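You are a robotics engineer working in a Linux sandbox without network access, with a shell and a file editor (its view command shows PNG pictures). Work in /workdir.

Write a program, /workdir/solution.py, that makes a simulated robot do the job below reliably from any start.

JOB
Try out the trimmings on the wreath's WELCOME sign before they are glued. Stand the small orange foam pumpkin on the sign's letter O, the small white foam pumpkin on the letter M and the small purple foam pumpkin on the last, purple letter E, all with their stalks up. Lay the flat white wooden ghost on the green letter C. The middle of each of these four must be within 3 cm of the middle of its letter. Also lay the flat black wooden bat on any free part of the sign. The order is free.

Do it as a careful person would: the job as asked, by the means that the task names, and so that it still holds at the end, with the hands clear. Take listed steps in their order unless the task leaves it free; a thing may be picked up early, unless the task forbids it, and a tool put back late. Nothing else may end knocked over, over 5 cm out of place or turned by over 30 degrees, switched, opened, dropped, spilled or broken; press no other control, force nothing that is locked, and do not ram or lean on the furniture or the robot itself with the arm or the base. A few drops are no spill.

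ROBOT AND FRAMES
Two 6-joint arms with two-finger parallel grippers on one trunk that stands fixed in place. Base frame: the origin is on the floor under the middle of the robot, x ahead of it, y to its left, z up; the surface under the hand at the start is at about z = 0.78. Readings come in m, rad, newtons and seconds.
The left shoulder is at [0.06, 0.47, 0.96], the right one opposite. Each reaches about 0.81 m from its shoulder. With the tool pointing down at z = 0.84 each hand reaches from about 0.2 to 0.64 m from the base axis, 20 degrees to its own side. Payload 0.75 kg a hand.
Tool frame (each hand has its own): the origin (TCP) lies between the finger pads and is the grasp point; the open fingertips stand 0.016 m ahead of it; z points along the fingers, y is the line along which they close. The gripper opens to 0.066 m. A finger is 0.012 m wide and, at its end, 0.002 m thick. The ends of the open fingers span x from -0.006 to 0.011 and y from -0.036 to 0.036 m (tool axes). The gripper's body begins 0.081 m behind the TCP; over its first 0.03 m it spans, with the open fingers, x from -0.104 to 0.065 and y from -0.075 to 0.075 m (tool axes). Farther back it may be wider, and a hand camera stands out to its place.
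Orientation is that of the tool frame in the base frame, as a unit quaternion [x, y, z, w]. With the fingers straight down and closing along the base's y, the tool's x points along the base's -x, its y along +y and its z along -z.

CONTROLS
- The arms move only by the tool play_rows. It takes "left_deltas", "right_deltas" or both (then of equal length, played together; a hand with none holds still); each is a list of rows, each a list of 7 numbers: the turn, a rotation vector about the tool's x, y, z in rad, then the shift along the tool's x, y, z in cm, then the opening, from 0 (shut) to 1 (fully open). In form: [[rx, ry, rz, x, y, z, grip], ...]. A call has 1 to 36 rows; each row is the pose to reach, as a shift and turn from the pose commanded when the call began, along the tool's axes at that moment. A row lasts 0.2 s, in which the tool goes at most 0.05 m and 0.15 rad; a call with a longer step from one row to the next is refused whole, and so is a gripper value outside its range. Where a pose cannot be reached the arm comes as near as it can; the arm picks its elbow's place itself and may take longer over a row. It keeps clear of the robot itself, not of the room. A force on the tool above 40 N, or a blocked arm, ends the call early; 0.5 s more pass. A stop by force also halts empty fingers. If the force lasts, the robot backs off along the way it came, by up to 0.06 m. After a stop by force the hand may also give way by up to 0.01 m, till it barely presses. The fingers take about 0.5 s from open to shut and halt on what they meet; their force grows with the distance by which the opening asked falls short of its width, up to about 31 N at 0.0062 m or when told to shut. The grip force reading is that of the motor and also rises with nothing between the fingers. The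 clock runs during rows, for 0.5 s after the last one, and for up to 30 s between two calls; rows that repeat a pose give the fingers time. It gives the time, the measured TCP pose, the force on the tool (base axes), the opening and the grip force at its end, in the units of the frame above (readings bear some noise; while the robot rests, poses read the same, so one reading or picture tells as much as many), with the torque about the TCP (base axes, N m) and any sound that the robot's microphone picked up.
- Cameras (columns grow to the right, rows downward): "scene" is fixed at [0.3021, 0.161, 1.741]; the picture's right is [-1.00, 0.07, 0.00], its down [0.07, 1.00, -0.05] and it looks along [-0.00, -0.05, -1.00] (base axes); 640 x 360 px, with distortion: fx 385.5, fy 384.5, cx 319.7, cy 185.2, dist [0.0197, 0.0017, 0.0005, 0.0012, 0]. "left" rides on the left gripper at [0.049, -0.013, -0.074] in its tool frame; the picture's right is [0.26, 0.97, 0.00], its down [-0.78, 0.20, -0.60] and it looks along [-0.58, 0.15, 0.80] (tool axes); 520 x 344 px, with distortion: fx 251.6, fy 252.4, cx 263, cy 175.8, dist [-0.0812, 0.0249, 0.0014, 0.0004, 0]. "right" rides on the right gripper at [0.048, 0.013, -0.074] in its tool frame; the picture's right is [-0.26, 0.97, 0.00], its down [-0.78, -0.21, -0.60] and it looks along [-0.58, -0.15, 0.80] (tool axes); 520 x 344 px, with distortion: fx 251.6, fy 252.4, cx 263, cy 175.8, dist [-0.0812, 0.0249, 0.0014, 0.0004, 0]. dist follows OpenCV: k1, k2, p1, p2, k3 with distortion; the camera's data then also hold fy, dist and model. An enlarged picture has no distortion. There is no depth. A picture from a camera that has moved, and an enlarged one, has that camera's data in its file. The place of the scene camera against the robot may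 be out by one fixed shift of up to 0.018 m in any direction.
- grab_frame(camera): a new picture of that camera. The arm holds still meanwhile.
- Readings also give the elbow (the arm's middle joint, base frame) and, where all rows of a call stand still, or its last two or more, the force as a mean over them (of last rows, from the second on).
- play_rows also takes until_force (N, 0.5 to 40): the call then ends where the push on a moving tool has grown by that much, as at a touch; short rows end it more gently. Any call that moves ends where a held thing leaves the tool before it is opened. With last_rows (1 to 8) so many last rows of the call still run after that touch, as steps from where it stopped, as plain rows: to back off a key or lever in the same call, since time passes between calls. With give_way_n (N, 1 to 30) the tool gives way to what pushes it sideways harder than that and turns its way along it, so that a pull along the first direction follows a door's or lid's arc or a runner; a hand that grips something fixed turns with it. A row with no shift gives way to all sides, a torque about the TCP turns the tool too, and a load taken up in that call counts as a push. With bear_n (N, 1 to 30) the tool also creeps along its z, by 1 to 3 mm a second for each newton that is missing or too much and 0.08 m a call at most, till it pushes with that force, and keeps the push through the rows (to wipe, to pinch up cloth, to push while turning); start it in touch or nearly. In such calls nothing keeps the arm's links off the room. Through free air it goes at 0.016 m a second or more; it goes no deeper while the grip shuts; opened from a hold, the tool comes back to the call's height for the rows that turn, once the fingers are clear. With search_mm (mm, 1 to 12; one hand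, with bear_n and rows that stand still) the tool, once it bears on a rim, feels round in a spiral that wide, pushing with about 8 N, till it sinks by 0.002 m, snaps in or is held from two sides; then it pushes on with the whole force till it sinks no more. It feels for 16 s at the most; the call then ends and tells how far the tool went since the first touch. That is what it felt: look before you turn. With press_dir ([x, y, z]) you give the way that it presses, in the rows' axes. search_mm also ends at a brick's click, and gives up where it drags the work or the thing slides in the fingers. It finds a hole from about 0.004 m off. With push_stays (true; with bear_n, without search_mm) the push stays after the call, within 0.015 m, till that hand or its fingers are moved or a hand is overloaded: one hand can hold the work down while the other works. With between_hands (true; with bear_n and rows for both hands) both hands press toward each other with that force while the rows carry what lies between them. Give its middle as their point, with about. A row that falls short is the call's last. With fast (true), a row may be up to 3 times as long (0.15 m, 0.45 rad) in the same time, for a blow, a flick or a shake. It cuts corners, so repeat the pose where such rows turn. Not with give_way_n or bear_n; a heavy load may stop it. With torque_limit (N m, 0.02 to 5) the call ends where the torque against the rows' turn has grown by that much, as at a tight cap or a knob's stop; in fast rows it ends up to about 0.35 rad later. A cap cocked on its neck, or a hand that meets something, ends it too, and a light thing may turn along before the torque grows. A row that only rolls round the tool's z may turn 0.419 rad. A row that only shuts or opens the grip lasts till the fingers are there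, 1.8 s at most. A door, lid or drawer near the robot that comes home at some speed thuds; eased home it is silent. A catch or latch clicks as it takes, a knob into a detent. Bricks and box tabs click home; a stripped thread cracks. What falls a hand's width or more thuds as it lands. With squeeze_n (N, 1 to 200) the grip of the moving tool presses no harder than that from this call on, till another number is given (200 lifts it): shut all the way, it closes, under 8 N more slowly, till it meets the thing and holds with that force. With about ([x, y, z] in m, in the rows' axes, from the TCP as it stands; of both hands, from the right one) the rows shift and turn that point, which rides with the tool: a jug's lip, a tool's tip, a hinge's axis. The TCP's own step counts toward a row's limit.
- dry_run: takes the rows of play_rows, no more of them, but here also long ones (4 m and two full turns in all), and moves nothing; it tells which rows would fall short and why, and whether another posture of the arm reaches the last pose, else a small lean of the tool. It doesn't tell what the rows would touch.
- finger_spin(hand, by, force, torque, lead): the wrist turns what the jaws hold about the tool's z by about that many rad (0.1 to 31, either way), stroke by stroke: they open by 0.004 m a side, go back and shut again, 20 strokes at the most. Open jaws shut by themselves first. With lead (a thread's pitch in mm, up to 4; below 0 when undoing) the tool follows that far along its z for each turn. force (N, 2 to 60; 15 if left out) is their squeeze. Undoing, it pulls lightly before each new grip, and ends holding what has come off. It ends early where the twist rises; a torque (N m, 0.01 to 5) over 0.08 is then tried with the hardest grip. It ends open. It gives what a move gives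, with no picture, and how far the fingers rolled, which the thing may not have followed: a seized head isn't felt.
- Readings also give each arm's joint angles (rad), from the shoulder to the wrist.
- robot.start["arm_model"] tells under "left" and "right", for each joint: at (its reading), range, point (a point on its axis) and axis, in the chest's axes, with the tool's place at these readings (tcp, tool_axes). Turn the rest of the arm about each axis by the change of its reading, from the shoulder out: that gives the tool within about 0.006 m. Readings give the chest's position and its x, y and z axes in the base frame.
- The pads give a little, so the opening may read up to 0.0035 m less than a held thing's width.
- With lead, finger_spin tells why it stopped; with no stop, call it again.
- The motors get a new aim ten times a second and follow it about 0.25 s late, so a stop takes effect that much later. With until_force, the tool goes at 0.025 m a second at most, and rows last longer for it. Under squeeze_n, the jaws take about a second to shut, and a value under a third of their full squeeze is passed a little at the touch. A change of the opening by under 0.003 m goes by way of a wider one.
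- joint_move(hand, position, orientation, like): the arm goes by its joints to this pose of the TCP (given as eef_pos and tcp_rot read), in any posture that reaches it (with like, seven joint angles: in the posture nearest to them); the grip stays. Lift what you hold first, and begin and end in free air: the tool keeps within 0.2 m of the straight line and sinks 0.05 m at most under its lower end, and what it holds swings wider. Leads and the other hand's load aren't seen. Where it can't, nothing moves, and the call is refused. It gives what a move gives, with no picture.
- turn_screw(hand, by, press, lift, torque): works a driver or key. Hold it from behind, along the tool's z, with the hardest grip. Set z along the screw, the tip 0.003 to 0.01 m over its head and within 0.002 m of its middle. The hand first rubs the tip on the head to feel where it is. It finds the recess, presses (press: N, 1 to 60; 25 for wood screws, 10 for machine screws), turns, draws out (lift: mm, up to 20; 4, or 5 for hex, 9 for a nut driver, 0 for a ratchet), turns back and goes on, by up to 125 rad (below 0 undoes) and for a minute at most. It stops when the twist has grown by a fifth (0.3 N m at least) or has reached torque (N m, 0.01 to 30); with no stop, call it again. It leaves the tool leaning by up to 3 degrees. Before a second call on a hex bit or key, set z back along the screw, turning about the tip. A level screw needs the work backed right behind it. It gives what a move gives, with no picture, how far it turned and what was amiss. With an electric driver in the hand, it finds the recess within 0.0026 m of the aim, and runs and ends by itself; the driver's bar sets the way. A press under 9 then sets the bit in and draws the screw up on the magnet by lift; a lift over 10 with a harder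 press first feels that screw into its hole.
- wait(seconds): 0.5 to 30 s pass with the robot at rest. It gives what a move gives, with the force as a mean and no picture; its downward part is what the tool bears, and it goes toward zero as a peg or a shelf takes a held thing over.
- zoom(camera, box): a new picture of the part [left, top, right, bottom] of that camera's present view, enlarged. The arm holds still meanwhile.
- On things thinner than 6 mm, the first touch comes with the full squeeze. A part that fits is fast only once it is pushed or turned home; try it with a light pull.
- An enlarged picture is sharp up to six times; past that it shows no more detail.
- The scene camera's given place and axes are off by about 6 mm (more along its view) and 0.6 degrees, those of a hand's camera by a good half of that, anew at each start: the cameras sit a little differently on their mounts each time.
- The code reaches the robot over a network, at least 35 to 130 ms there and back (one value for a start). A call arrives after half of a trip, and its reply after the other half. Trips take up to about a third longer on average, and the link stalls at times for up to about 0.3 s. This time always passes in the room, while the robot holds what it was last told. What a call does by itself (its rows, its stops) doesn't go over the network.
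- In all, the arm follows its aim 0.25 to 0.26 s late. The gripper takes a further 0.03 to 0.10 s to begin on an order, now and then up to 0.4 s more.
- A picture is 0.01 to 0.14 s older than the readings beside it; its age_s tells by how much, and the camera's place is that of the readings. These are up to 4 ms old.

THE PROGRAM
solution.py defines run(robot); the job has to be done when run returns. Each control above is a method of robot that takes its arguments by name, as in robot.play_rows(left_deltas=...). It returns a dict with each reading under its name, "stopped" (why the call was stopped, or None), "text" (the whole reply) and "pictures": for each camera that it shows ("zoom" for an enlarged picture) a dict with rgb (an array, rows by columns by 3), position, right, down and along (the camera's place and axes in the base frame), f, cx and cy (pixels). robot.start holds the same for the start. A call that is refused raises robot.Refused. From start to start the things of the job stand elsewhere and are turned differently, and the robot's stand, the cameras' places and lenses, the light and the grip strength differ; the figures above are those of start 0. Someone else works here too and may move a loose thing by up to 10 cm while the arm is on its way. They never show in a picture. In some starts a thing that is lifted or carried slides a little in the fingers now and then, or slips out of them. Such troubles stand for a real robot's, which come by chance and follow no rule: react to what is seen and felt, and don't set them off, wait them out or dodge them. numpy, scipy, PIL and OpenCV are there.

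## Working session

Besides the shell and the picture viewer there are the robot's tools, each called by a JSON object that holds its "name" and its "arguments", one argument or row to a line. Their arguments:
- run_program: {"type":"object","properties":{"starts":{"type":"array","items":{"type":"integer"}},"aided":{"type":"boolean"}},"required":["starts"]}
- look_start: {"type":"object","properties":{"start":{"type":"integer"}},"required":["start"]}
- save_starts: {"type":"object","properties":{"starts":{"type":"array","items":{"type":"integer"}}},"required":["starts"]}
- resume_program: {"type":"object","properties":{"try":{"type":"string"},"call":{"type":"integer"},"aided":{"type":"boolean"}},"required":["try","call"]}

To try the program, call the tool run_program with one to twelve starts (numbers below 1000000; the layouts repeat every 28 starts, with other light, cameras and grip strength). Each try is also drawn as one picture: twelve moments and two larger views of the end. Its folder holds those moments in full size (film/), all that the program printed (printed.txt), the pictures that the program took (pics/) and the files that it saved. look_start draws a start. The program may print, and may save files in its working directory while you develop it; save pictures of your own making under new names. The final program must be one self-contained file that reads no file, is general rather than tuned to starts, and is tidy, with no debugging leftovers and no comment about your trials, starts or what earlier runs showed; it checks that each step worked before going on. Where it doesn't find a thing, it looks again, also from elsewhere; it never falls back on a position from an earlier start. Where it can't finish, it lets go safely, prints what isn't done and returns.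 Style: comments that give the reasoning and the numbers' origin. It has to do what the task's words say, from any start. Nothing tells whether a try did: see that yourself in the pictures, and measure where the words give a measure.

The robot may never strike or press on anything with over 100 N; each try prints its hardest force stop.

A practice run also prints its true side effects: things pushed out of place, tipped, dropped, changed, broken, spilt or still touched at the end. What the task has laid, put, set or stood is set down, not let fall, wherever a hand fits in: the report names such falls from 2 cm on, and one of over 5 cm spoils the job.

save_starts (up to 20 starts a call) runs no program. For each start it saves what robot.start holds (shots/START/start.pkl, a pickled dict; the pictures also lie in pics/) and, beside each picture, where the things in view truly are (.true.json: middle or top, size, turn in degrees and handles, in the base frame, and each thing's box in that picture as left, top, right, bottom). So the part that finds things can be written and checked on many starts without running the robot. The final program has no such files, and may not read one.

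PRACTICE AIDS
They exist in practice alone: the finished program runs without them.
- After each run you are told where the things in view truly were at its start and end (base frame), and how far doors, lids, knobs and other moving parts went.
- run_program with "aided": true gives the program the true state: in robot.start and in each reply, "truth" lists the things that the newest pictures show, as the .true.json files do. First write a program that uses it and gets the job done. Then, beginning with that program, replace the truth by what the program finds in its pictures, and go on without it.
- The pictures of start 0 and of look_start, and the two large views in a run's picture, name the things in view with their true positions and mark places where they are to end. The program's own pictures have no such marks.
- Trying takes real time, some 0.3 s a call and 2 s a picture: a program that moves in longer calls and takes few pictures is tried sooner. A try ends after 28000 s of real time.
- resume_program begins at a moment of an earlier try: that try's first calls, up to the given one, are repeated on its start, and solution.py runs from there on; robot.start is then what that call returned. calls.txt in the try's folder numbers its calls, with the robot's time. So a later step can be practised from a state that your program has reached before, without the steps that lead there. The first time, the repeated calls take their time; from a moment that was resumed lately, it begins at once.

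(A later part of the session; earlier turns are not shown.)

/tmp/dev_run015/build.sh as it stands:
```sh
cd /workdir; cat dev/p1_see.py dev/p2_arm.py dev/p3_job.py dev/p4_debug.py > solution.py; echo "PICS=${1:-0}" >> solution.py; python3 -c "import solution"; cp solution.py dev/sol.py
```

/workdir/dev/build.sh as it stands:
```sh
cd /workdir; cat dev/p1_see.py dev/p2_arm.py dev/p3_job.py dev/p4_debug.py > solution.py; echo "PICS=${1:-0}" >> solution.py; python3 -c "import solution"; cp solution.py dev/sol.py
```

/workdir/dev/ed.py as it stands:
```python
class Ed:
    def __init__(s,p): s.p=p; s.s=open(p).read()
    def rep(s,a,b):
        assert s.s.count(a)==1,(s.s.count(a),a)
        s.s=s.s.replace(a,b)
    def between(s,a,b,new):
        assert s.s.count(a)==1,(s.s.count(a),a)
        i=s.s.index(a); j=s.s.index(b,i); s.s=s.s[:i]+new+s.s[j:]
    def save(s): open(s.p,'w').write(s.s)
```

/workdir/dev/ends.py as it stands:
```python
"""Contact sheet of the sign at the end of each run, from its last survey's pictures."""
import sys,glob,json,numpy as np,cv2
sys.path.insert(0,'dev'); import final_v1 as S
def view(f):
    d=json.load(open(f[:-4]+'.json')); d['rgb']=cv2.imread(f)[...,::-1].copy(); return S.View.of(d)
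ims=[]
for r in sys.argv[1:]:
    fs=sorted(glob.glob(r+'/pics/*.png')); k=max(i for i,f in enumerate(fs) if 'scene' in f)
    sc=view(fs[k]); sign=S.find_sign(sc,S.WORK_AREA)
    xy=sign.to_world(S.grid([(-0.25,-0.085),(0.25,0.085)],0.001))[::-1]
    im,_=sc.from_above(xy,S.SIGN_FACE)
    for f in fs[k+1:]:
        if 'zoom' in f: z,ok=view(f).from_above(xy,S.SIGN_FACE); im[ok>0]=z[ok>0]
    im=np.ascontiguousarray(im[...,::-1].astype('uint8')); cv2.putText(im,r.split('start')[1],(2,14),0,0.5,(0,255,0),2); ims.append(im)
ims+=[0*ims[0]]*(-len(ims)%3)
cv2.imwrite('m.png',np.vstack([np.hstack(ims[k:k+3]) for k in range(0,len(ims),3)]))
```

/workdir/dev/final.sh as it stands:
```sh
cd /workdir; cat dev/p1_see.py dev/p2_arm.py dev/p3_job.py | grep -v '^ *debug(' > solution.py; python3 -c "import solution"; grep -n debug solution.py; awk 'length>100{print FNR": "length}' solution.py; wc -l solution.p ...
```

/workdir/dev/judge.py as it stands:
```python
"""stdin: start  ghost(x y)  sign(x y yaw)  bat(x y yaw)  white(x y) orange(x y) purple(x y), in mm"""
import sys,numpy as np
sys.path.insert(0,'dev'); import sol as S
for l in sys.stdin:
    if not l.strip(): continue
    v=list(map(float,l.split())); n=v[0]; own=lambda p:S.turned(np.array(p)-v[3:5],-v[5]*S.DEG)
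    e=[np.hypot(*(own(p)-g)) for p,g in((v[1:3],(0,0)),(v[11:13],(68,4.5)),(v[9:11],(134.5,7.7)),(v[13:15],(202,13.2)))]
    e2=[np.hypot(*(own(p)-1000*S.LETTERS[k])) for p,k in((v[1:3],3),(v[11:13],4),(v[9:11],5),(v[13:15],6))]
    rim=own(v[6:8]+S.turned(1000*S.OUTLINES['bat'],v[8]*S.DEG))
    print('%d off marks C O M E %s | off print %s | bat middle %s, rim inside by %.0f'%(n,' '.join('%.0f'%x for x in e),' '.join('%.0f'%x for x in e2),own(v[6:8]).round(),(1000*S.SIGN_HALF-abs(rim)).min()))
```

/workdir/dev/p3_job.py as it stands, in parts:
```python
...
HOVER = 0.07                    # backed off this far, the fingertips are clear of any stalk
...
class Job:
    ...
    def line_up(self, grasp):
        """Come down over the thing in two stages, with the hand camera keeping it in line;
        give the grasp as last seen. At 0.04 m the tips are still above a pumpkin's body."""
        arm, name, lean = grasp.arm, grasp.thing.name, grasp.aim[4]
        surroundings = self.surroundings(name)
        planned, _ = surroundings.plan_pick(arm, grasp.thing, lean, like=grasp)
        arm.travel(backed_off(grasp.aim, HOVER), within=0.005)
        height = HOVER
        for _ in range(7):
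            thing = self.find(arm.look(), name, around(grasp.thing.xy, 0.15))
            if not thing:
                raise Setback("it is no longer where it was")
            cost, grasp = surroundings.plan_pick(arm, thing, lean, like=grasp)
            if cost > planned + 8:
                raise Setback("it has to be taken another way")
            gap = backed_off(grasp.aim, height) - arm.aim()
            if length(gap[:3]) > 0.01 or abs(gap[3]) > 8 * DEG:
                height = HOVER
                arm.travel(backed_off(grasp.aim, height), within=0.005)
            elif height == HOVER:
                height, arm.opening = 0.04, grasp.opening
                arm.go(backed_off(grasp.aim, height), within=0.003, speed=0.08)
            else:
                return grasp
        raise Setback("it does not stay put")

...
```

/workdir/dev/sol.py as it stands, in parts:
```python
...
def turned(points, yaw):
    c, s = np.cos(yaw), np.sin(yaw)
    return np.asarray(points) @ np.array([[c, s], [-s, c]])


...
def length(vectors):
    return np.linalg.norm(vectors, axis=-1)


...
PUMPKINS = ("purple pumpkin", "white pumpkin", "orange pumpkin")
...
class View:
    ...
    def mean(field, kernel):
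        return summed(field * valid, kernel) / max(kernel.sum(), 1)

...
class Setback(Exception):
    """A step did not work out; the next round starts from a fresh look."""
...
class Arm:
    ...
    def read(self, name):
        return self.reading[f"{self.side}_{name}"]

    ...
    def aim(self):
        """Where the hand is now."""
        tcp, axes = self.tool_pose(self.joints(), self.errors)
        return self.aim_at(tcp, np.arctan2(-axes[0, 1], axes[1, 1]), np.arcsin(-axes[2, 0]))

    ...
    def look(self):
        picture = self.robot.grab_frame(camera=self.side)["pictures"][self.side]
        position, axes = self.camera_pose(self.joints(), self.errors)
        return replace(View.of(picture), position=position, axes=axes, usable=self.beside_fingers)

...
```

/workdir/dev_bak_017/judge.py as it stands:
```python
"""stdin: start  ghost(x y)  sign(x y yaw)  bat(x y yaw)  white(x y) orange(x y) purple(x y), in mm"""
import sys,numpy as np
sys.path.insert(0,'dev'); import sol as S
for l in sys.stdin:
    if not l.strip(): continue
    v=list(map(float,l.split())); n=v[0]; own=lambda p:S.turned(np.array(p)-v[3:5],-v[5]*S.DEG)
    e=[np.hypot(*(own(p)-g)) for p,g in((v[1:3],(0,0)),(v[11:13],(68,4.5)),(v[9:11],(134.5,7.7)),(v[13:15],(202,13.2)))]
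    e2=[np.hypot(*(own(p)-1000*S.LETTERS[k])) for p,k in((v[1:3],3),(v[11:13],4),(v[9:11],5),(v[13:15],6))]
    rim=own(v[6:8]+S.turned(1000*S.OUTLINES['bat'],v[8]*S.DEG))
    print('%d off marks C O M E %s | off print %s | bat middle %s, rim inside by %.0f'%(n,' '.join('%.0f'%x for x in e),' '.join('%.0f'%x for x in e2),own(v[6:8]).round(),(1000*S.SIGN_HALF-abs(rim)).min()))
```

```bash
cd /workdir && grep -n "white pumpkin" runs/032_start158/out.txt | cut -c1-200 | head -20; sed -n 78,112p runs/032_start158/calls.txt | cut -c1-160; ls dev
```

```text
31:  find#4 S white pumpkin [ 317.6 -148. ] yaw -180 score 1.11/0.00 up 1 tilt 0 same 0.00
44:  find#12 S white pumpkin [ 317.6 -148. ] yaw -180 score 1.11/0.00 up 1 tilt 0 same 0.00
68:  find#21 S white pumpkin [ 317.6 -148. ] yaw -180 score 1.10/0.00 up 1 tilt 0 same 0.00
97:  find#30 S white pumpkin [ 317.6 -148.8] yaw -180 score 1.10/0.56 up 1 tilt 0 same 0.00
100:plan white pumpkin cost 1.1 right [ 318.8 -147.4  803.8   50.    20. ] relay False
102:  find#33 H white pumpkin [ 323.2 -142.4] yaw -180 score 1.06/0.40 up 1 tilt 0 same 0.00
104:  find#34 H white pumpkin [ 326.  -142.4] yaw -180 score 1.00/0.76 up 1 tilt 0 same 0.00
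106:  grip white pumpkin w 45.5 f 11.2 off [ 0.5 -0.2  0.4] F [-5.5, -7.6, 5.4] t 235.6
108:  grip white pumpkin w 45.5 f 11.2 off [ 0.7 -1.  22.3] F [-19.4, -15.1, 1.6] t 239.8
117:  grip white pumpkin w 65.5 f 0.1 off [0. 0. 0.] F [17.8, 14.6, -6.3] t 254.3
124:  find#39 S white pumpkin [522.5 -78.2] yaw -180 score 1.00/0.62 up 1 tilt 0 same -0.13
152:  find#48 S white pumpkin [526.4 -75.2] yaw -180 score 1.03/0.56 up 1 tilt 0 same -0.15
176:  find#57 S white pumpkin [526.8 -75.2] yaw -180 score 1.03/0.62 up 1 tilt 0 same -0.15
78 182.5 s play_rows
79 186.3 s play_rows
80 186.4 s grab_frame
81 190.8 s play_rows
82 191.9 s play_rows
83 193.0 s play_rows
84 194.0 s play_rows
85 195.1 s play_rows
86 196.1 s play_rows
87 198.4 s play_rows
88 200.0 s play_rows
89 201.7 s play_rows
90 204.1 s play_rows
91 205.9 s play_rows
92 211.9 s play_rows
93 212.0 s grab_frame
94 212.2 s zoom
95 212.3 s zoom
96 212.5 s zoom
97 212.6 s zoom
98 212.7 s zoom
99 228.5 s play_rows
100 228.6 s grab_frame
101 230.8 s play_rows
102 231.0 s grab_frame
103 233.4 s play_rows
104 235.6 s play_rows
105 239.8 s play_rows
106 239.9 s grab_frame
107 244.1 s play_rows
108 245.1 s play_rows
109 246.2 s play_rows
110 247.2 s play_rows
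111 248.3 s play_rows
112 249.3 s play_rows
bias.py
brief.sh
build.sh
cols.py
cover.py
crops.py
cues.py
cues2.py
drags.py
ed.py
edge.py
ends.py
err.py
errs.pkl
evalshots.py
final.sh
final_v1.py
final_v2.py
fit.py
gains.py
geo.py
judge.py
lag.py
leads.py
moves.py
overlay.py
p1_see.py
p2_arm.py
p3_before_slide.txt
p3_job.py
p3_with_slide.txt
p4_debug.py
pinchfind.py
plan28.py
profile_fit.py
raw.py
rel.py
replay.py
rounds.py
showplan.py
slips.py
sol.py
story.py
stretch.py
tilts.py
tips.py
weak.py
x_blind.py
x_deck.py
x_far.py
x_lean.py
x_mess.py
x_pinch.py
x_slide.py
```

```bash
cd /workdir && cat > dev/rel2.py <<'E'
import sys,re,glob,numpy as np
np.set_printoptions(precision=2,suppress=True,linewidth=200)
def nums(s): return np.array([float(x) for x in re.findall(r'-?\d+\.?\d*',s)])
def br(l): return nums(l.split('[')[1].split(']')[0])
def rot(d,y): c,s=np.cos(np.radians(y)),np.sin(np.radians(y)); return d[0]*c+d[1]*s,-d[0]*s+d[1]*c
rows=[]
for pat in sys.argv[1:]:
    for f in sorted(glob.glob(pat+'/out.txt')):
        L=open(f).read().split('\n'); st=None; S={}; H={}; pick=None
        for i,l in enumerate(L):
            m=re.match(r'  grip (\w+ pumpkin) w ([\d.]+)',l)
            if m and 30<float(m[2])<55 and 'move' in L[i-1]:
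                if abs(nums(l.split('off')[1])[2])>15: st=(m[1],float(m[2]),br(L[i-1]),L[i-1].split()[1]); z=None
                else: pick=(br(L[i-1]),H[m[1]]-S[m[1]],nums(l.split('off')[1])[:3])
            if st and 'nudge' in l: z=br(l)[2]
            m=re.match(r'  find#\d+ ([SH]) (\w+ pumpkin)',l)
            if m:
                (S if m[1]=='S' else H)[m[2]]=br(l)
                if st and m[1]=='S' and m[2]==st[0]:
                    a=st[2]
                    if np.hypot(*pick[1])<20 and z:
                        rows.append((st[3]=='r',st[1],a[4],*rot(br(l)-a[:2],a[3]),*rot(pick[1],pick[0][3]),z-pick[0][2]-pick[2][2]-4*(a[0]>400)))
                        if rows[-1][3]<-9: print(f[5:-8],st[0][:3],np.array(rows[-1]))
                    st=None
r=np.array(rows); print('right w lean off_along off_across disc_along disc_across dz'); 
for k in (0,1): q=r[r[:,0]==k]; print(len(q),q.mean(0),q.std(0))
print(np.corrcoef(r.T)[3])
A=np.c_[np.ones(len(r)),r[:,[0,2,5]]]; c=np.linalg.lstsq(A,r[:,3],rcond=None)[0]; print('const right lean disc',c,(r[:,3]-A@c).std())
E
python3 dev/rel2.py 'runs/01[6-9]_*' 'runs/02[0-9]_*' 'runs/03[23]_*'; grep -A1 "^cal" runs/032_start158/out.txt runs/032_start138/out.txt runs/032_start166/out.txt | cut -c1-220
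```

```text
016_start111 whi [ 1.   48.6   0.   -9.   -0.81  2.62  1.05 -0.6 ]
016_start73 pur [ 1.   48.3  15.   -9.44 -0.25 -0.97  1.39 -0.4 ]
016_start85 pur [ 1.   48.8  15.   -9.79  1.75  0.65 -0.93 -0.7 ]
016_start87 whi [ 1.   47.7   0.   -9.75  1.88  2.9   0.3  -0.4 ]
018_start0 pur [  0.    47.4   40.   -23.3    8.76   0.27   0.75   1.9 ]
018_start13 whi [  1.    45.6   40.   -14.69  -4.45  -0.09   2.83   0.5 ]
018_start7 pur [  1.    46.9    0.   -10.66   1.5    4.71  -1.86  -5.4 ]
runs/032_start158/out.txt:cal left n 4 [-20.  17.   1.  50. -25.  -7.  13.  17.   7.  13.  19.   2.   0.  -1.  -1.  -5.   1.]
runs/032_start158/out.txt-   res [1.2 1.2 0.8 1.1] tips [ 0.7  0.3 -0.4  0.2]
--
runs/032_start158/out.txt:cal right n 4 [ -1.  12.  -4.  26.   6. -29.   3.  30.  -3.   9.  14.   4.  -0.  -2.   5.  -5.   0.]
runs/032_start158/out.txt-   res [0.9 0.4 1.  0.7] tips [-0.1 -0.1 -0.3  0.2]
--
runs/032_start138/out.txt:cal left n 4 [ 19. -13.   4. -63.  34.  22.  -2.  16.  -4.  -4.  11.   1.  -0.  -2.  -1.  -1.  -2.]
runs/032_start138/out.txt-   res [0.2 0.9 1.1 0.6] tips [ 0.3  0.7 -0.4 -0.3]
--
runs/032_start138/out.txt:cal right n 4 [ 22.   9.   3. -57.  20. -17.  -6.  16.  -1.   6.  13.   3.   1.  -3.  -2.  -0.   0.]
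runs/032_start138/out.txt-   res [1.  1.4 0.8 0.7] tips [-0.   0.  -0.1  0.3]
--
runs/032_start166/out.txt:cal left n 4 [ 20.  -4.   9. -67.  24.  22.  -2.  34.  -7.   2.  12.   3.  -2.  -6.  -1.   3.   2.]
runs/032_start166/out.txt-   res [0.6 1.2 1.4 0.6] tips [ 0.4 -0.1 -0.5  0.6]
--
runs/032_start166/out.txt:cal right n 4 [ 16.  10.   2. -58.  18. -24.  -2.  31.  -1.   9.   5.   1.   0.  -5.  -4.   1.  -0.]
runs/032_start166/out.txt-   res [0.8 0.9 0.8 1.1] tips [ 0.1  0.1 -0.2  0.2]Traceback (most recent call last):
  File "/workdir/dev/rel2.py", line 14, in <module>
    else: pick=(br(L[i-1]),H[m[1]]-S[m[1]],nums(l.split('off')[1])[:3])
                                   ~^^^^^^
KeyError: 'purple pumpkin'
```

```bash
cd /workdir && sed -i 's/H\[m\[1\]\]-S\[m\[1\]\]/H[m[1]]-S.get(m[1],0)/' dev/rel2.py && python3 dev/rel2.py 'runs/01[4-7]_*' 'runs/02[0-9]_*' 'runs/03[23]_*'
```

```text
015_start57 whi [  1.    47.1   20.   -17.93   4.96  11.98  -0.66  -0.6 ]
015_start72 pur [  1.    47.1   10.   -12.1    1.44   5.05  -1.3   -2.1 ]
015_start72 whi [ 1.   45.4  20.   -9.77  3.56 12.   -0.8  -6.2 ]
015_start76 whi [ 1.   48.6  10.   -9.23 -0.61  3.7  -3.16  1.3 ]
015_start77 whi [  1.    46.4   10.   -12.3    0.8   11.22  -1.55  -3.2 ]
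015_start78 pur [  1.    45.3   15.   -16.07  -1.26  11.31  -2.7   -1.9 ]
015_start80 pur [  1.    48.8   10.   -10.71   0.94   5.38  -0.19  -1.3 ]
015_start82 whi [  0.    45.2   10.   -19.01   8.67  11.87   3.77  -3.3 ]
015_start82 ora [ 0.   47.8   0.   -9.93 -0.48  3.43 -0.27 -1.  ]
016_start111 whi [ 1.   48.6   0.   -9.   -0.81  2.62  1.05 -0.6 ]
016_start73 pur [ 1.   48.3  15.   -9.44 -0.25 -0.97  1.39 -0.4 ]
016_start85 pur [ 1.   48.8  15.   -9.79  1.75  0.65 -0.93 -0.7 ]
016_start87 whi [ 1.   47.7   0.   -9.75  1.88  2.9   0.3  -0.4 ]
028_start138 pur [  0.    45.8   25.   -11.14   6.48   8.64   0.56  -0.9 ]
028_start138 whi [  0.    44.9   30.   -13.82   5.69  11.38   4.51  -3.5 ]
028_start158 pur [  1.    45.5   10.   -11.93   0.54   1.28  -2.59  -1.7 ]
028_start158 whi [  1.    45.    20.   -15.36  -8.68   8.61  -2.17  -2.5 ]
028_start166 pur [  0.    46.8   25.   -10.07   4.8    4.61  -0.73  -0.7 ]
028_start166 pur [  0.    47.2   25.   -11.12   1.11   3.94  -0.35  -4.2 ]
028_start166 whi [  0.    44.8   30.   -17.46  10.39  12.75   0.49  -2.9 ]
028_start169 whi [  1.    47.5   25.   -11.27   2.89   2.77  -0.58  -0.5 ]
029_start138 pur [  0.    45.3   25.   -16.6    6.36   7.74   0.61  -1.3 ]
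029_start138 whi [  0.    44.2   30.   -17.52   7.76  11.37   1.29  -3.7 ]
029_start158 whi [  1.    45.4   20.   -12.42  -9.6    6.36  -1.98  -2.9 ]
032_start138 pur [  0.    46.2   25.   -11.14  -0.05   8.49   1.1   -0.8 ]
032_start138 whi [  0.    45.3   15.   -12.2    3.37   8.6    2.89  -2.4 ]
032_start157 pur [  1.    48.6   20.   -10.44  -0.93   0.07   0.39  -3.1 ]
032_start157 whi [  1.    45.1   20.   -13.94  -0.66   7.21  -3.69  -3.3 ]
032_start158 whi [  1.    45.5   20.   -15.4   -0.18  10.3   -2.32  -2.2 ]
032_start166 pur [ 1.   47.2  15.   -9.13 -0.19  0.98  1.79 -0.7 ]
032_start166 pur [  0.    47.2   25.   -10.75   1.19   4.35  -1.04  -0.9 ]
032_start166 whi [ 0.   47.2  30.   -9.71  4.25  6.6  -0.58 -2.8 ]
032_start174 pur [  1.    47.3   15.   -11.44   4.99   3.12  -1.8   -0.4 ]
033_start138 whi [  0.    44.6   30.   -12.75   2.4   11.78   5.21  -3.6 ]
033_start158 pur [  1.    45.7   10.   -13.05  -2.4    2.37  -2.29  -3.1 ]
033_start158 whi [  1.    44.6   20.   -17.13  -1.77   8.97  -1.35  -3.4 ]
right w lean off_along off_across disc_along disc_across dz
118 [ 0.   47.69 12.12 -3.05  0.89  0.62 -0.14 -0.13] [ 0.    1.29 13.36  4.92  3.01  4.08  1.51  2.67]
94 [ 1.   47.51 10.21 -5.74  0.19  1.89 -0.29 -1.21] [0.   1.27 9.25 4.42 2.75 3.89 1.42 1.9 ]
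[-0.27  0.5  -0.2   1.   -0.22 -0.64  0.03  0.39]
const right lean disc [-2.04 -1.86 -0.05 -0.72] 3.601861457291806
```

```bash
cd /workdir && cp dev/p3_job.py dev/p3_before_blend.txt && python3 - <<'E'
import sys; sys.path.insert(0,'dev')
from ed import Ed
e=Ed('dev/p3_job.py')
e.rep("""        height = HOVER
        for _ in range(7):
""","""        height, surveyed = HOVER, grasp.thing.xy
        for _ in range(7):
""")
e.rep("""                raise Setback("it is no longer where it was")
""","""                raise Setback("it is no longer where it was")
            if name in PUMPKINS and length(thing.xy - surveyed) < 0.015:
                # In a slanting view an error in the hand's height shifts things along the
                # heading, so in that direction the survey counts as much as this look.
                ahead = turned([1, 0], grasp.aim[3])
                thing = replace(thing, xy=thing.xy + ahead * (ahead @ (surveyed - thing.xy)) / 2)
""")
e.save()
E
bash dev/build.sh
```

```text
(no output)
```

{"name": "run_program", "arguments": {
  "starts": [138,158,166,157,57,82]
}}

```text
start 138: the program ran to its end; ended at 379 s after 193 calls; force stops 0; side effects: none; picture: runs/034_start138/film.png
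truly, at the start (base frame, m): wooden ghost middle [0.393, 0.275, 0.781], turned -79.0 degrees; welcome sign middle [0.515, 0.247, 0.783], turned -96.0 degrees; wooden bat middle [0.388, 0.467, 0.781], turned 19.0 degrees; foam pumpkin middle [0.401, -0.076, 0.804], turned -171.0 degrees; sign face top [0.503, 0.127, 0.784], turned -96.0 degrees; foam pumpkin middle [0.328, 0.155, 0.804], turned -6.0 degrees; foam pumpkin middle [0.501, -0.167, 0.804], turned -144.0 degrees; tied mesh curl middle [0.827, 0.258, 0.824], its own corners [[0.808, 0.318, 0.803], [0.874, 0.231, 0.826], [0.859, 0.215, 0.824], [0.77, 0.272, 0.812]], 82% lying open
truly, at the end (base frame, m): wooden ghost middle [0.528, 0.25, 0.786], turned -109.0 degrees; welcome sign middle [0.523, 0.252, 0.783], turned -95.0 degrees; wooden bat middle [0.545, 0.421, 0.786], turned 0.0 degrees; foam pumpkin middle [0.519, 0.13, 0.808], turned -179.0 degrees; sign face top [0.512, 0.131, 0.784], turned -96.0 degrees; foam pumpkin middle [0.521, 0.181, 0.808], turned -48.0 degrees; foam pumpkin middle [0.518, 0.059, 0.808], turned -118.0 degrees
All five trimmings are in place.

start 158: the program ran to its end; ended at 379 s after 179 calls; force stops 0; side effects: none; picture: runs/034_start158/film.png
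truly, at the start (base frame, m): wooden ghost middle [0.319, 0.195, 0.781], turned 92.0 degrees; welcome sign middle [0.48, 0.064, 0.783], turned -87.0 degrees; wooden bat middle [0.397, 0.476, 0.781], turned -12.0 degrees; foam pumpkin middle [0.295, -0.148, 0.804], turned 18.0 degrees; sign face top [0.486, -0.057, 0.784], turned -88.0 degrees; foam pumpkin middle [0.277, 0.115, 0.804], turned -3.0 degrees; foam pumpkin middle [0.401, -0.278, 0.804], turned -160.0 degrees
truly, at the end (base frame, m): wooden ghost middle [0.49, 0.067, 0.786], turned 49.0 degrees; welcome sign middle [0.483, 0.063, 0.783], turned -87.0 degrees; wooden bat middle [0.476, 0.232, 0.786], turned -20.0 degrees; foam pumpkin middle [0.498, -0.074, 0.809], turned 45.0 degrees; sign face top [0.489, -0.059, 0.784], turned -88.0 degrees; foam pumpkin middle [0.49, 0.007, 0.809], turned -14.0 degrees; foam pumpkin middle [0.505, -0.135, 0.809], turned -151.0 degrees
Fetching the ghost: stopped in row 10 (left hand): the held thing left the tool; the commanded pose is now the measured one
All five trimmings are in place.

start 166: the program ran to its end; ended at 384 s after 166 calls; force stops 0; side effects: none; picture: runs/034_start166/film.png
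truly, at the start (base frame, m): wooden ghost middle [0.393, 0.275, 0.781], turned -79.0 degrees; welcome sign middle [0.515, 0.247, 0.783], turned -96.0 degrees; wooden bat middle [0.388, 0.467, 0.781], turned 19.0 degrees; foam pumpkin middle [0.401, -0.076, 0.804], turned -171.0 degrees; sign face top [0.503, 0.127, 0.784], turned -96.0 degrees; foam pumpkin middle [0.328, 0.155, 0.804], turned -6.0 degrees; foam pumpkin middle [0.501, -0.167, 0.804], turned -144.0 degrees
truly, at the end (base frame, m): wooden ghost middle [0.524, 0.252, 0.786], turned -110.0 degrees; welcome sign middle [0.52, 0.249, 0.783], turned -96.0 degrees; wooden bat middle [0.54, 0.417, 0.786], turned 0.0 degrees; foam pumpkin middle [0.516, 0.122, 0.808], turned -180.0 degrees; sign face top [0.507, 0.129, 0.784], turned -96.0 degrees; foam pumpkin middle [0.511, 0.185, 0.808], turned -39.0 degrees; foam pumpkin middle [0.513, 0.056, 0.808], turned -116.0 degrees
All five trimmings are in place.

start 157: the program ran to its end; ended at 611 s after 259 calls; force stops 0; side effects: none; picture: runs/034_start157/film.png
truly, at the start (base frame, m): wooden ghost middle [0.276, 0.152, 0.781], turned 5.0 degrees; welcome sign middle [0.463, 0.019, 0.783], turned 82.0 degrees; wooden bat middle [0.425, 0.357, 0.781], turned -140.0 degrees; foam pumpkin middle [0.276, -0.176, 0.804], turned 28.0 degrees; sign face top [0.48, 0.139, 0.784], turned 81.0 degrees; foam pumpkin middle [0.297, -0.006, 0.804], turned 16.0 degrees; foam pumpkin middle [0.416, -0.373, 0.804], turned 97.0 degrees
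truly, at the end (base frame, m): wooden ghost middle [0.462, 0.025, 0.786], turned -58.0 degrees; welcome sign middle [0.462, 0.02, 0.783], turned 82.0 degrees; wooden bat middle [0.434, -0.086, 0.785], turned 60.0 degrees; foam pumpkin middle [0.474, 0.15, 0.809], turned 59.0 degrees; sign face top [0.479, 0.14, 0.784], turned 82.0 degrees; foam pumpkin middle [0.469, 0.085, 0.809], turned -15.0 degrees; foam pumpkin middle [0.475, 0.219, 0.809], turned 144.0 degrees
Fetching the purple pumpkin: it is no longer where it was
All five trimmings are in place.

start 57: the program ran to its end; ended at 348 s after 157 calls; force stops 0; side effects: none; picture: runs/034_start57/film.png
truly, at the start (base frame, m): wooden ghost middle [0.324, 0.228, 0.781], turned 171.0 degrees; welcome sign middle [0.534, 0.06, 0.783], turned -90.0 degrees; wooden bat middle [0.503, 0.375, 0.781], turned -48.0 degrees; foam pumpkin middle [0.368, -0.21, 0.804], turned 65.0 degrees; sign face top [0.534, -0.062, 0.784], turned -91.0 degrees; foam pumpkin middle [0.401, 0.108, 0.804], turned -99.0 degrees; foam pumpkin middle [0.462, -0.395, 0.804], turned 94.0 degrees
truly, at the end (base frame, m): wooden ghost middle [0.533, 0.057, 0.786], turned 149.0 degrees; welcome sign middle [0.534, 0.06, 0.783], turned -90.0 degrees; wooden bat middle [0.537, 0.197, 0.786], turned -40.0 degrees; foam pumpkin middle [0.538, -0.075, 0.809], turned 77.0 degrees; sign face top [0.534, -0.062, 0.784], turned -91.0 degrees; foam pumpkin middle [0.537, -0.006, 0.809], turned -98.0 degrees; foam pumpkin middle [0.545, -0.137, 0.809], turned 114.0 degrees
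All five trimmings are in place.

start 82: the program ran to its end; ended at 378 s after 197 calls; force stops 0; side effects: none; picture: runs/034_start82/film.png
truly, at the start (base frame, m): wooden ghost middle [0.393, 0.275, 0.781], turned -79.0 degrees; welcome sign middle [0.515, 0.247, 0.783], turned -96.0 degrees; wooden bat middle [0.388, 0.467, 0.781], turned 19.0 degrees; foam pumpkin middle [0.401, -0.076, 0.804], turned -171.0 degrees; sign face top [0.503, 0.127, 0.784], turned -96.0 degrees; foam pumpkin middle [0.328, 0.155, 0.804], turned -6.0 degrees; foam pumpkin middle [0.501, -0.167, 0.804], turned -144.0 degrees
truly, at the end (base frame, m): wooden ghost middle [0.521, 0.254, 0.786], turned -108.0 degrees; welcome sign middle [0.519, 0.251, 0.783], turned -95.0 degrees; wooden bat middle [0.536, 0.42, 0.786], turned 0.0 degrees; foam pumpkin middle [0.511, 0.123, 0.808], turned -178.0 degrees; sign face top [0.508, 0.13, 0.784], turned -96.0 degrees; foam pumpkin middle [0.513, 0.185, 0.808], turned -41.0 degrees; foam pumpkin middle [0.511, 0.06, 0.808], turned -102.0 degrees
All five trimmings are in place.
```

```bash
cd /workdir && python3 dev/rel2.py 'runs/034_*'; python3 dev/judge.py <<'E'
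138 528 250 523 252 -95 545 421 0 519 130 521 181 518 59
158 490 67 483 63 -87 476 232 -20 498 -74 490 7 505 -135
166 524 252 520 249 -96 540 417 0 516 122 511 185 513 56
157 462 25 462 20 82 434 -86 60 474 150 469 85 475 219
57 533 57 534 60 -90 537 197 -40 538 -75 537 -6 545 -137
82 521 254 519 251 -95 536 420 0 511 123 513 185 511 60
E
grep -h "grip .* pumpkin" runs/034_*/out.txt | awk '$5<55{print $5}' | sort -n | head -8; bash dev/final.sh; cp solution.py dev/final_v3.py; grep -n "#" solution.py | grep -iE "start |trial|run |earlier|test"
```

```text
034_start138 whi [  0.    45.3   30.   -11.57   5.06   7.66   1.47  -3.4 ]
034_start157 pur [ 1.   47.6  20.   -9.98 -2.11  2.97  1.3  -4.4 ]
034_start158 pur [  1.    46.1   10.   -10.66   1.54   2.81  -0.93  -2.2 ]
034_start158 whi [  1.    45.9   20.   -10.79  -2.72   8.61  -2.17  -2.  ]
034_start166 pur [ 0.   47.2  25.   -9.07 -1.79  5.67  0.07 -0.2 ]
034_start82 pur [ 0.   47.8  20.   -9.73  0.85  4.36 -2.05 -2.8 ]
right w lean off_along off_across disc_along disc_across dz
14 [ 0.   47.03 16.43 -5.4   0.76  2.91 -0.4  -1.69] [ 0.    1.07 14.2   3.47  2.27  3.39  1.62  1.46]
9 [ 1.   47.46 17.78 -6.11  0.04  1.69 -0.42 -1.2 ] [0.   1.   5.33 3.87 3.16 3.34 1.16 1.71]
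[-0.09  0.38 -0.34  1.    0.14 -0.66  0.18  0.54]
const right lean disc [-2.99 -1.55 -0.02 -0.71] 2.6291455520297426
138 off marks C O M E 5 3 13 9 | off print 4 7 7 3 | bat middle [-170.    7.], rim inside by 25
158 off marks C O M E 8 12 3 4 | off print 7 8 9 6 | bat middle [-169.    2.], rim inside by 34
166 off marks C O M E 5 8 8 9 | off print 4 5 3 2 | bat middle [-169.    2.], rim inside by 30
157 off marks C O M E 5 4 4 4 | off print 5 1 2 5 | bat middle [-109.   13.], rim inside by 37
57 off marks C O M E 3 3 4 5 | off print 4 2 7 5 | bat middle [-137.    3.], rim inside by 38
82 off marks C O M E 4 5 8 12 | off print 3 3 4 6 | bat middle [-170.    2.], rim inside by 30
45.1
45.1
45.3
45.5
45.5
45.9
45.9
46.0
1310 solution.py
5db667bf260833377335ee47a82bf159  solution.py
50:SIGN_HALF = np.array([0.230, 0.075])    # of its shortest plank; own x runs from W to E
565:            if not poses:               # take up the friction first, so all joints start together
```

{"name": "run_program", "arguments": {
  "starts": [175,176,177,178,179,180,181,182,183,184,185,186]
}}

```text
start 175: the program ran to its end; ended at 334 s after 156 calls; force stops 0; side effects: none; picture: runs/035_start175/film.png
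truly, at the start (base frame, m): wooden ghost middle [0.365, 0.268, 0.781], turned -92.0 degrees; welcome sign middle [0.467, 0.129, 0.783], turned -96.0 degrees; wooden bat middle [0.298, 0.444, 0.781], turned -126.0 degrees; foam pumpkin middle [0.292, -0.071, 0.804], turned -18.0 degrees; sign face top [0.454, 0.008, 0.784], turned -97.0 degrees; foam pumpkin middle [0.348, 0.105, 0.804], turned 83.0 degrees; foam pumpkin middle [0.487, -0.329, 0.804], turned 130.0 degrees; tied mesh curl middle [0.776, 0.208, 0.824], its own corners [[0.758, 0.268, 0.803], [0.824, 0.181, 0.826], [0.809, 0.166, 0.824], [0.72, 0.222, 0.812]], 82% lying open
truly, at the end (base frame, m): wooden ghost middle [0.468, 0.129, 0.786], turned -121.0 degrees; welcome sign middle [0.467, 0.129, 0.783], turned -96.0 degrees; wooden bat middle [0.484, 0.298, 0.786], turned 169.0 degrees; foam pumpkin middle [0.46, -0.006, 0.808], turned 2.0 degrees; sign face top [0.454, 0.008, 0.784], turned -97.0 degrees; foam pumpkin middle [0.465, 0.065, 0.808], turned 65.0 degrees; foam pumpkin middle [0.464, -0.074, 0.808], turned 147.0 degrees
All five trimmings are in place.

start 176: the program ran to its end; ended at 332 s after 158 calls; force stops 0; side effects: none; picture: runs/035_start176/film.png
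truly, at the start (base frame, m): wooden ghost middle [0.354, 0.031, 0.781], turned 82.0 degrees; welcome sign middle [0.478, 0.087, 0.783], turned -88.0 degrees; wooden bat middle [0.328, 0.379, 0.781], turned -150.0 degrees; foam pumpkin middle [0.295, -0.134, 0.804], turned 6.0 degrees; sign face top [0.482, -0.035, 0.784], turned -89.0 degrees; foam pumpkin middle [0.318, -0.063, 0.804], turned 11.0 degrees; foam pumpkin middle [0.366, -0.281, 0.804], turned -49.0 degrees
truly, at the end (base frame, m): wooden ghost middle [0.478, 0.086, 0.786], turned 60.0 degrees; welcome sign middle [0.478, 0.087, 0.783], turned -88.0 degrees; wooden bat middle [0.47, 0.257, 0.786], turned 159.0 degrees; foam pumpkin middle [0.491, -0.047, 0.809], turned 22.0 degrees; sign face top [0.482, -0.034, 0.784], turned -89.0 degrees; foam pumpkin middle [0.483, 0.024, 0.809], turned 22.0 degrees; foam pumpkin middle [0.497, -0.116, 0.809], turned -45.0 degrees; flat striped mesh piece middle [0.612, 0.6, 0.782], its own corners [[0.517, 0.727, 0.787], [0.517, 0.473, 0.79], [0.707, 0.473, 0.79], [0.708, 0.727, 0.787]], 100% lying open
All five trimmings are in place.

start 177: the program ran to its end; ended at 520 s after 240 calls; force stops 0; side effects: none; picture: runs/035_start177/film.png
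truly, at the start (base frame, m): wooden ghost middle [0.287, 0.169, 0.781], turned -24.0 degrees; welcome sign middle [0.42, 0.035, 0.783], turned 86.0 degrees; wooden bat middle [0.281, 0.281, 0.781], turned 77.0 degrees; foam pumpkin middle [0.296, -0.202, 0.804], turned -122.0 degrees; sign face top [0.428, 0.157, 0.784], turned 86.0 degrees; foam pumpkin middle [0.261, 0.002, 0.804], turned -91.0 degrees; foam pumpkin middle [0.35, -0.366, 0.804], turned 9.0 degrees; tied mesh curl middle [0.727, 0.158, 0.824], its own corners [[0.708, 0.218, 0.803], [0.774, 0.131, 0.826], [0.759, 0.115, 0.824], [0.67, 0.172, 0.812]], 82% lying open
truly, at the end (base frame, m): wooden ghost middle [0.42, 0.037, 0.786], turned 28.0 degrees; welcome sign middle [0.42, 0.035, 0.783], turned 86.0 degrees; wooden bat middle [0.394, -0.088, 0.785], turned 60.0 degrees; foam pumpkin middle [0.422, 0.166, 0.808], turned -113.0 degrees; sign face top [0.429, 0.157, 0.784], turned 86.0 degrees; foam pumpkin middle [0.421, 0.103, 0.808], turned -100.0 degrees; foam pumpkin middle [0.418, 0.235, 0.808], turned 70.0 degrees; flat striped mesh piece middle [0.562, 0.6, 0.782], its own corners [[0.467, 0.727, 0.787], [0.467, 0.473, 0.79], [0.657, 0.473, 0.79], [0.658, 0.727, 0.787]], 100% lying open
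Fetching the purple pumpkin: it has to be taken another way
All five trimmings are in place.

start 178: the program ran to its end; ended at 333 s after 149 calls; force stops 0; side effects: none; picture: runs/035_start178/film.png
truly, at the start (base frame, m): wooden ghost middle [0.35, 0.12, 0.781], turned 173.0 degrees; welcome sign middle [0.484, 0.01, 0.783], turned -90.0 degrees; wooden bat middle [0.288, 0.275, 0.781], turned -147.0 degrees; foam pumpkin middle [0.314, -0.254, 0.804], turned 104.0 degrees; sign face top [0.484, -0.112, 0.784], turned -91.0 degrees; foam pumpkin middle [0.285, 0.021, 0.804], turned 20.0 degrees; foam pumpkin middle [0.434, -0.36, 0.804], turned 73.0 degrees
truly, at the end (base frame, m): wooden ghost middle [0.487, 0.007, 0.786], turned -149.0 degrees; welcome sign middle [0.485, 0.01, 0.783], turned -90.0 degrees; wooden bat middle [0.484, 0.18, 0.786], turned 160.0 degrees; foam pumpkin middle [0.491, -0.122, 0.809], turned 134.0 degrees; sign face top [0.484, -0.112, 0.784], turned -91.0 degrees; foam pumpkin middle [0.484, -0.061, 0.808], turned 41.0 degrees; foam pumpkin middle [0.501, -0.19, 0.809], turned 73.0 degrees
All five trimmings are in place.

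start 179: the program ran to its end; ended at 361 s after 159 calls; force stops 0; side effects: none; picture: runs/035_start179/film.png
truly, at the start (base frame, m): wooden ghost middle [0.312, 0.296, 0.781], turned 116.0 degrees; welcome sign middle [0.484, 0.11, 0.783], turned -90.0 degrees; wooden bat middle [0.378, 0.408, 0.781], turned -153.0 degrees; foam pumpkin middle [0.302, -0.149, 0.804], turned 10.0 degrees; sign face top [0.484, -0.012, 0.784], turned -91.0 degrees; foam pumpkin middle [0.302, 0.075, 0.804], turned -3.0 degrees; foam pumpkin middle [0.414, -0.313, 0.804], turned 7.0 degrees
truly, at the end (base frame, m): wooden ghost middle [0.487, 0.109, 0.786], turned 60.0 degrees; welcome sign middle [0.484, 0.11, 0.783], turned -90.0 degrees; wooden bat middle [0.484, 0.28, 0.786], turned 169.0 degrees; foam pumpkin middle [0.491, -0.029, 0.809], turned 80.0 degrees; sign face top [0.484, -0.012, 0.784], turned -91.0 degrees; foam pumpkin middle [0.488, 0.047, 0.809], turned -3.0 degrees; foam pumpkin middle [0.497, -0.091, 0.809], turned 30.0 degrees; flat striped mesh piece middle [0.612, 0.7, 0.782], its own corners [[0.517, 0.827, 0.787], [0.517, 0.573, 0.79], [0.707, 0.573, 0.79], [0.707, 0.827, 0.787]], 100% lying open
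Fetching the white pumpkin: it is no longer where it was
All five trimmings are in place.

start 180: the program ran to its end; ended at 332 s after 157 calls; force stops 0; side effects: none; picture: runs/035_start180/film.png
truly, at the start (base frame, m): wooden ghost middle [0.34, 0.136, 0.781], turned 156.0 degrees; welcome sign middle [0.484, 0.01, 0.783], turned -90.0 degrees; wooden bat middle [0.285, 0.373, 0.781], turned -154.0 degrees; foam pumpkin middle [0.336, -0.209, 0.804], turned 11.0 degrees; sign face top [0.484, -0.112, 0.784], turned -91.0 degrees; foam pumpkin middle [0.308, -0.08, 0.804], turned 178.0 degrees; foam pumpkin middle [0.42, -0.323, 0.804], turned 75.0 degrees
truly, at the end (base frame, m): wooden ghost middle [0.486, 0.008, 0.786], turned -150.0 degrees; welcome sign middle [0.484, 0.009, 0.783], turned -90.0 degrees; wooden bat middle [0.48, 0.18, 0.786], turned 150.0 degrees; foam pumpkin middle [0.491, -0.125, 0.809], turned 35.0 degrees; sign face top [0.483, -0.112, 0.784], turned -91.0 degrees; foam pumpkin middle [0.487, -0.06, 0.809], turned -172.0 degrees; foam pumpkin middle [0.5, -0.189, 0.809], turned 75.0 degrees
All five trimmings are in place.

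start 181: the program ran to its end; ended at 335 s after 156 calls; force stops 0; side effects: none; picture: runs/035_start181/film.png
truly, at the start (base frame, m): wooden ghost middle [0.363, 0.191, 0.781], turned 97.0 degrees; welcome sign middle [0.476, 0.074, 0.783], turned -89.0 degrees; wooden bat middle [0.289, 0.43, 0.781], turned 117.0 degrees; foam pumpkin middle [0.287, -0.063, 0.804], turned 42.0 degrees; sign face top [0.479, -0.047, 0.784], turned -89.0 degrees; foam pumpkin middle [0.319, 0.038, 0.804], turned -164.0 degrees; foam pumpkin middle [0.432, -0.323, 0.804], turned 159.0 degrees
truly, at the end (base frame, m): wooden ghost middle [0.481, 0.078, 0.786], turned 59.0 degrees; welcome sign middle [0.48, 0.077, 0.783], turned -88.0 degrees; wooden bat middle [0.475, 0.178, 0.786], turned 140.0 degrees; foam pumpkin middle [0.489, -0.06, 0.809], turned 61.0 degrees; sign face top [0.483, -0.044, 0.784], turned -89.0 degrees; foam pumpkin middle [0.484, 0.012, 0.809], turned -173.0 degrees; foam pumpkin middle [0.503, -0.122, 0.809], turned 171.0 degrees; flat striped mesh piece middle [0.612, 0.7, 0.782], its own corners [[0.517, 0.827, 0.787], [0.517, 0.573, 0.79], [0.707, 0.573, 0.79], [0.707, 0.827, 0.787]], 100% lying open
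All five trimmings are in place.

start 182: the program ran to its end; ended at 488 s after 228 calls; force stops 0; side effects: none; picture: runs/035_start182/film.png
truly, at the start (base frame, m): wooden ghost middle [0.231, 0.139, 0.781], turned -170.0 degrees; welcome sign middle [0.405, 0.072, 0.783], turned 91.0 degrees; wooden bat middle [0.261, 0.369, 0.781], turned 154.0 degrees; foam pumpkin middle [0.22, -0.096, 0.804], turned -80.0 degrees; sign face top [0.402, 0.193, 0.784], turned 91.0 degrees; foam pumpkin middle [0.242, 0.015, 0.804], turned -99.0 degrees; foam pumpkin middle [0.34, -0.327, 0.804], turned -82.0 degrees; tied mesh curl middle [0.727, 0.208, 0.824], its own corners [[0.708, 0.268, 0.803], [0.774, 0.181, 0.826], [0.759, 0.165, 0.824], [0.67, 0.222, 0.812]], 82% lying open; flat striped mesh piece middle [0.562, 0.65, 0.782], its own corners [[0.467, 0.777, 0.787], [0.467, 0.523, 0.79], [0.657, 0.523, 0.79], [0.658, 0.777, 0.787]], 100% lying open; tied mesh curl middle [0.763, 0.217, 0.834], its own corners [[0.766, 0.262, 0.806], [0.779, 0.171, 0.842], [0.775, 0.171, 0.844], [0.754, 0.26, 0.807]], 57% lying open; tied mesh curl middle [0.758, 0.055, 0.814], its own corners [[0.771, 0.044, 0.81], [0.77, 0.085, 0.813], [0.754, 0.08, 0.812], [0.743, 0.027, 0.81]], 100% lying open
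truly, at the end (base frame, m): wooden ghost middle [0.4, 0.074, 0.785], turned -169.0 degrees; welcome sign middle [0.405, 0.072, 0.783], turned 91.0 degrees; wooden bat middle [0.387, -0.025, 0.785], turned 142.0 degrees; foam pumpkin middle [0.392, 0.204, 0.808], turned -10.0 degrees; sign face top [0.402, 0.193, 0.784], turned 91.0 degrees; foam pumpkin middle [0.401, 0.138, 0.808], turned -138.0 degrees; foam pumpkin middle [0.382, 0.274, 0.808], turned 22.0 degrees; flat striped mesh piece middle [0.562, 0.65, 0.782], its own corners [[0.467, 0.777, 0.787], [0.467, 0.523, 0.79], [0.657, 0.523, 0.79], [0.658, 0.777, 0.787]], 100% lying open
Fetching the ghost: stopped in row 11 (left hand): the held thing left the tool; the commanded pose is now the measured one
All five trimmings are in place.

start 183: the program ran to its end; ended at 450 s after 196 calls; force stops 0; side effects: none; picture: runs/035_start183/film.png
truly, at the start (base frame, m): wooden ghost middle [0.256, 0.078, 0.781], turned -5.0 degrees; welcome sign middle [0.428, 0.059, 0.783], turned 90.0 degrees; wooden bat middle [0.239, 0.156, 0.781], turned 150.0 degrees; foam pumpkin middle [0.266, -0.195, 0.804], turned 45.0 degrees; sign face top [0.428, 0.181, 0.784], turned 89.0 degrees; foam pumpkin middle [0.243, -0.024, 0.804], turned -86.0 degrees; foam pumpkin middle [0.422, -0.37, 0.804], turned 100.0 degrees; tied mesh curl middle [0.727, 0.158, 0.824], its own corners [[0.708, 0.218, 0.803], [0.774, 0.131, 0.826], [0.759, 0.115, 0.824], [0.67, 0.172, 0.812]], 82% lying open
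truly, at the end (base frame, m): wooden ghost middle [0.427, 0.061, 0.786], turned 30.0 degrees; welcome sign middle [0.428, 0.059, 0.783], turned 90.0 degrees; wooden bat middle [0.416, -0.036, 0.785], turned 140.0 degrees; foam pumpkin middle [0.418, 0.193, 0.808], turned 83.0 degrees; sign face top [0.428, 0.181, 0.784], turned 89.0 degrees; foam pumpkin middle [0.424, 0.126, 0.808], turned -83.0 degrees; foam pumpkin middle [0.414, 0.26, 0.808], turned 175.0 degrees; flat striped mesh piece middle [0.562, 0.6, 0.782], its own corners [[0.467, 0.727, 0.787], [0.467, 0.473, 0.79], [0.657, 0.473, 0.79], [0.658, 0.727, 0.787]], 100% lying open; small bowl middle [0.61, -0.73, 0.801], turned -90.0 degrees
All five trimmings are in place.

start 184: the program ran to its end; ended at 369 s after 167 calls; force stops 0; side effects: none; picture: runs/035_start184/film.png
truly, at the start (base frame, m): wooden ghost middle [0.422, 0.105, 0.781], turned 90.0 degrees; welcome sign middle [0.534, 0.06, 0.783], turned -90.0 degrees; wooden bat middle [0.434, 0.386, 0.781], turned -106.0 degrees; foam pumpkin middle [0.342, -0.114, 0.804], turned -89.0 degrees; sign face top [0.534, -0.062, 0.784], turned -91.0 degrees; foam pumpkin middle [0.335, 0.13, 0.804], turned 58.0 degrees; foam pumpkin middle [0.407, -0.4, 0.804], turned 166.0 degrees
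truly, at the end (base frame, m): wooden ghost middle [0.534, 0.063, 0.786], turned 50.0 degrees; welcome sign middle [0.534, 0.06, 0.783], turned -90.0 degrees; wooden bat middle [0.535, 0.229, 0.786], turned 161.0 degrees; foam pumpkin middle [0.539, -0.077, 0.809], turned -79.0 degrees; sign face top [0.533, -0.062, 0.784], turned -91.0 degrees; foam pumpkin middle [0.535, -0.005, 0.808], turned 89.0 degrees; foam pumpkin middle [0.54, -0.143, 0.809], turned 176.0 degrees
Fetching the white pumpkin: it is no longer where it was
All five trimmings are in place.

start 185: the program ran to its end; ended at 519 s after 227 calls; force stops 0; side effects: none; picture: runs/035_start185/film.png
truly, at the start (base frame, m): wooden ghost middle [0.276, 0.152, 0.781], turned 5.0 degrees; welcome sign middle [0.463, 0.019, 0.783], turned 82.0 degrees; wooden bat middle [0.425, 0.357, 0.781], turned -140.0 degrees; foam pumpkin middle [0.276, -0.176, 0.804], turned 28.0 degrees; sign face top [0.48, 0.139, 0.784], turned 81.0 degrees; foam pumpkin middle [0.297, -0.006, 0.804], turned 16.0 degrees; foam pumpkin middle [0.416, -0.373, 0.804], turned 97.0 degrees
truly, at the end (base frame, m): wooden ghost middle [0.463, 0.024, 0.786], turned -58.0 degrees; welcome sign middle [0.463, 0.019, 0.783], turned 82.0 degrees; wooden bat middle [0.431, -0.103, 0.785], turned 49.0 degrees; foam pumpkin middle [0.475, 0.15, 0.809], turned 36.0 degrees; sign face top [0.481, 0.139, 0.784], turned 81.0 degrees; foam pumpkin middle [0.471, 0.084, 0.809], turned 5.0 degrees; foam pumpkin middle [0.479, 0.22, 0.809], turned 167.0 degrees
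All five trimmings are in place.

start 186: the program ran to its end; ended at 353 s after 166 calls; force stops 0; side effects: none; picture: runs/035_start186/film.png
truly, at the start (base frame, m): wooden ghost middle [0.319, 0.195, 0.781], turned 92.0 degrees; welcome sign middle [0.48, 0.064, 0.783], turned -87.0 degrees; wooden bat middle [0.397, 0.476, 0.781], turned -12.0 degrees; foam pumpkin middle [0.295, -0.148, 0.804], turned 18.0 degrees; sign face top [0.486, -0.058, 0.784], turned -88.0 degrees; foam pumpkin middle [0.277, 0.115, 0.804], turned -3.0 degrees; foam pumpkin middle [0.401, -0.278, 0.804], turned -160.0 degrees
truly, at the end (base frame, m): wooden ghost middle [0.481, 0.068, 0.786], turned 48.0 degrees; welcome sign middle [0.481, 0.064, 0.783], turned -87.0 degrees; wooden bat middle [0.476, 0.235, 0.786], turned -20.0 degrees; foam pumpkin middle [0.496, -0.073, 0.809], turned 47.0 degrees; sign face top [0.486, -0.057, 0.784], turned -88.0 degrees; foam pumpkin middle [0.483, 0.001, 0.809], turned -14.0 degrees; foam pumpkin middle [0.506, -0.134, 0.809], turned -159.0 degrees
Fetching the bat: it is no longer where it was
All five trimmings are in place.
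```

```bash
cd /workdir && python3 dev/judge.py <<'E'
175 468 129 467 129 -96 484 298 169 460 -6 465 65 464 -74
176 478 86 478 87 -88 470 257 159 491 -47 483 24 497 -116
177 420 37 420 35 86 394 -88 60 422 166 421 103 418 235
178 487 7 485 10 -90 484 180 160 491 -122 484 -61 501 -190
179 487 109 484 110 -90 484 280 169 491 -29 488 47 497 -91
180 486 8 484 9 -90 480 180 150 491 -125 487 -60 500 -189
181 481 78 480 77 -88 475 178 140 489 -60 484 12 503 -122
182 400 74 405 72 91 387 -25 142 392 204 401 138 382 274
183 427 61 428 59 90 416 -36 140 418 193 424 126 414 260
184 534 63 534 60 -90 535 229 161 539 -77 535 -5 540 -143
185 463 24 463 19 82 431 -103 49 475 150 471 84 479 220
186 481 68 481 64 -87 476 235 -20 496 -73 483 1 506 -134
E
python3 dev/ends.py runs/035_*; md5sum solution.py
```

```text
175 off marks C O M E 1 4 1 5 | off print 0 2 6 9 | bat middle [-170.   -1.], rim inside by 33
176 off marks C O M E 1 5 1 2 | off print 1 1 6 10 | bat middle [-170.   -2.], rim inside by 34
177 off marks C O M E 2 1 4 4 | off print 2 4 2 6 | bat middle [-125.   17.], rim inside by 31
178 off marks C O M E 4 6 3 3 | off print 3 7 3 7 | bat middle [-170.   -1.], rim inside by 33
179 off marks C O M E 3 5 5 1 | off print 2 2 10 8 | bat middle [-170.    0.], rim inside by 32
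180 off marks C O M E 2 2 1 5 | off print 1 5 5 5 | bat middle [-171.   -4.], rim inside by 29
181 off marks C O M E 1 4 4 4 | off print 1 1 9 6 | bat middle [-101.   -1.], rim inside by 38
182 off marks C O M E 5 3 4 6 | off print 4 2 5 10 | bat middle [-97.  20.], rim inside by 21
183 off marks C O M E 2 1 2 1 | off print 2 3 6 8 | bat middle [-95.  12.], rim inside by 29
184 off marks C O M E 3 5 4 7 | off print 3 2 8 13 | bat middle [-169.    1.], rim inside by 31
185 off marks C O M E 5 4 3 1 | off print 5 2 2 8 | bat middle [-125.   15.], rim inside by 31
186 off marks C O M E 4 8 3 3 | off print 4 4 9 6 | bat middle [-171.    4.], rim inside by 32
5db667bf260833377335ee47a82bf159  solution.py
```

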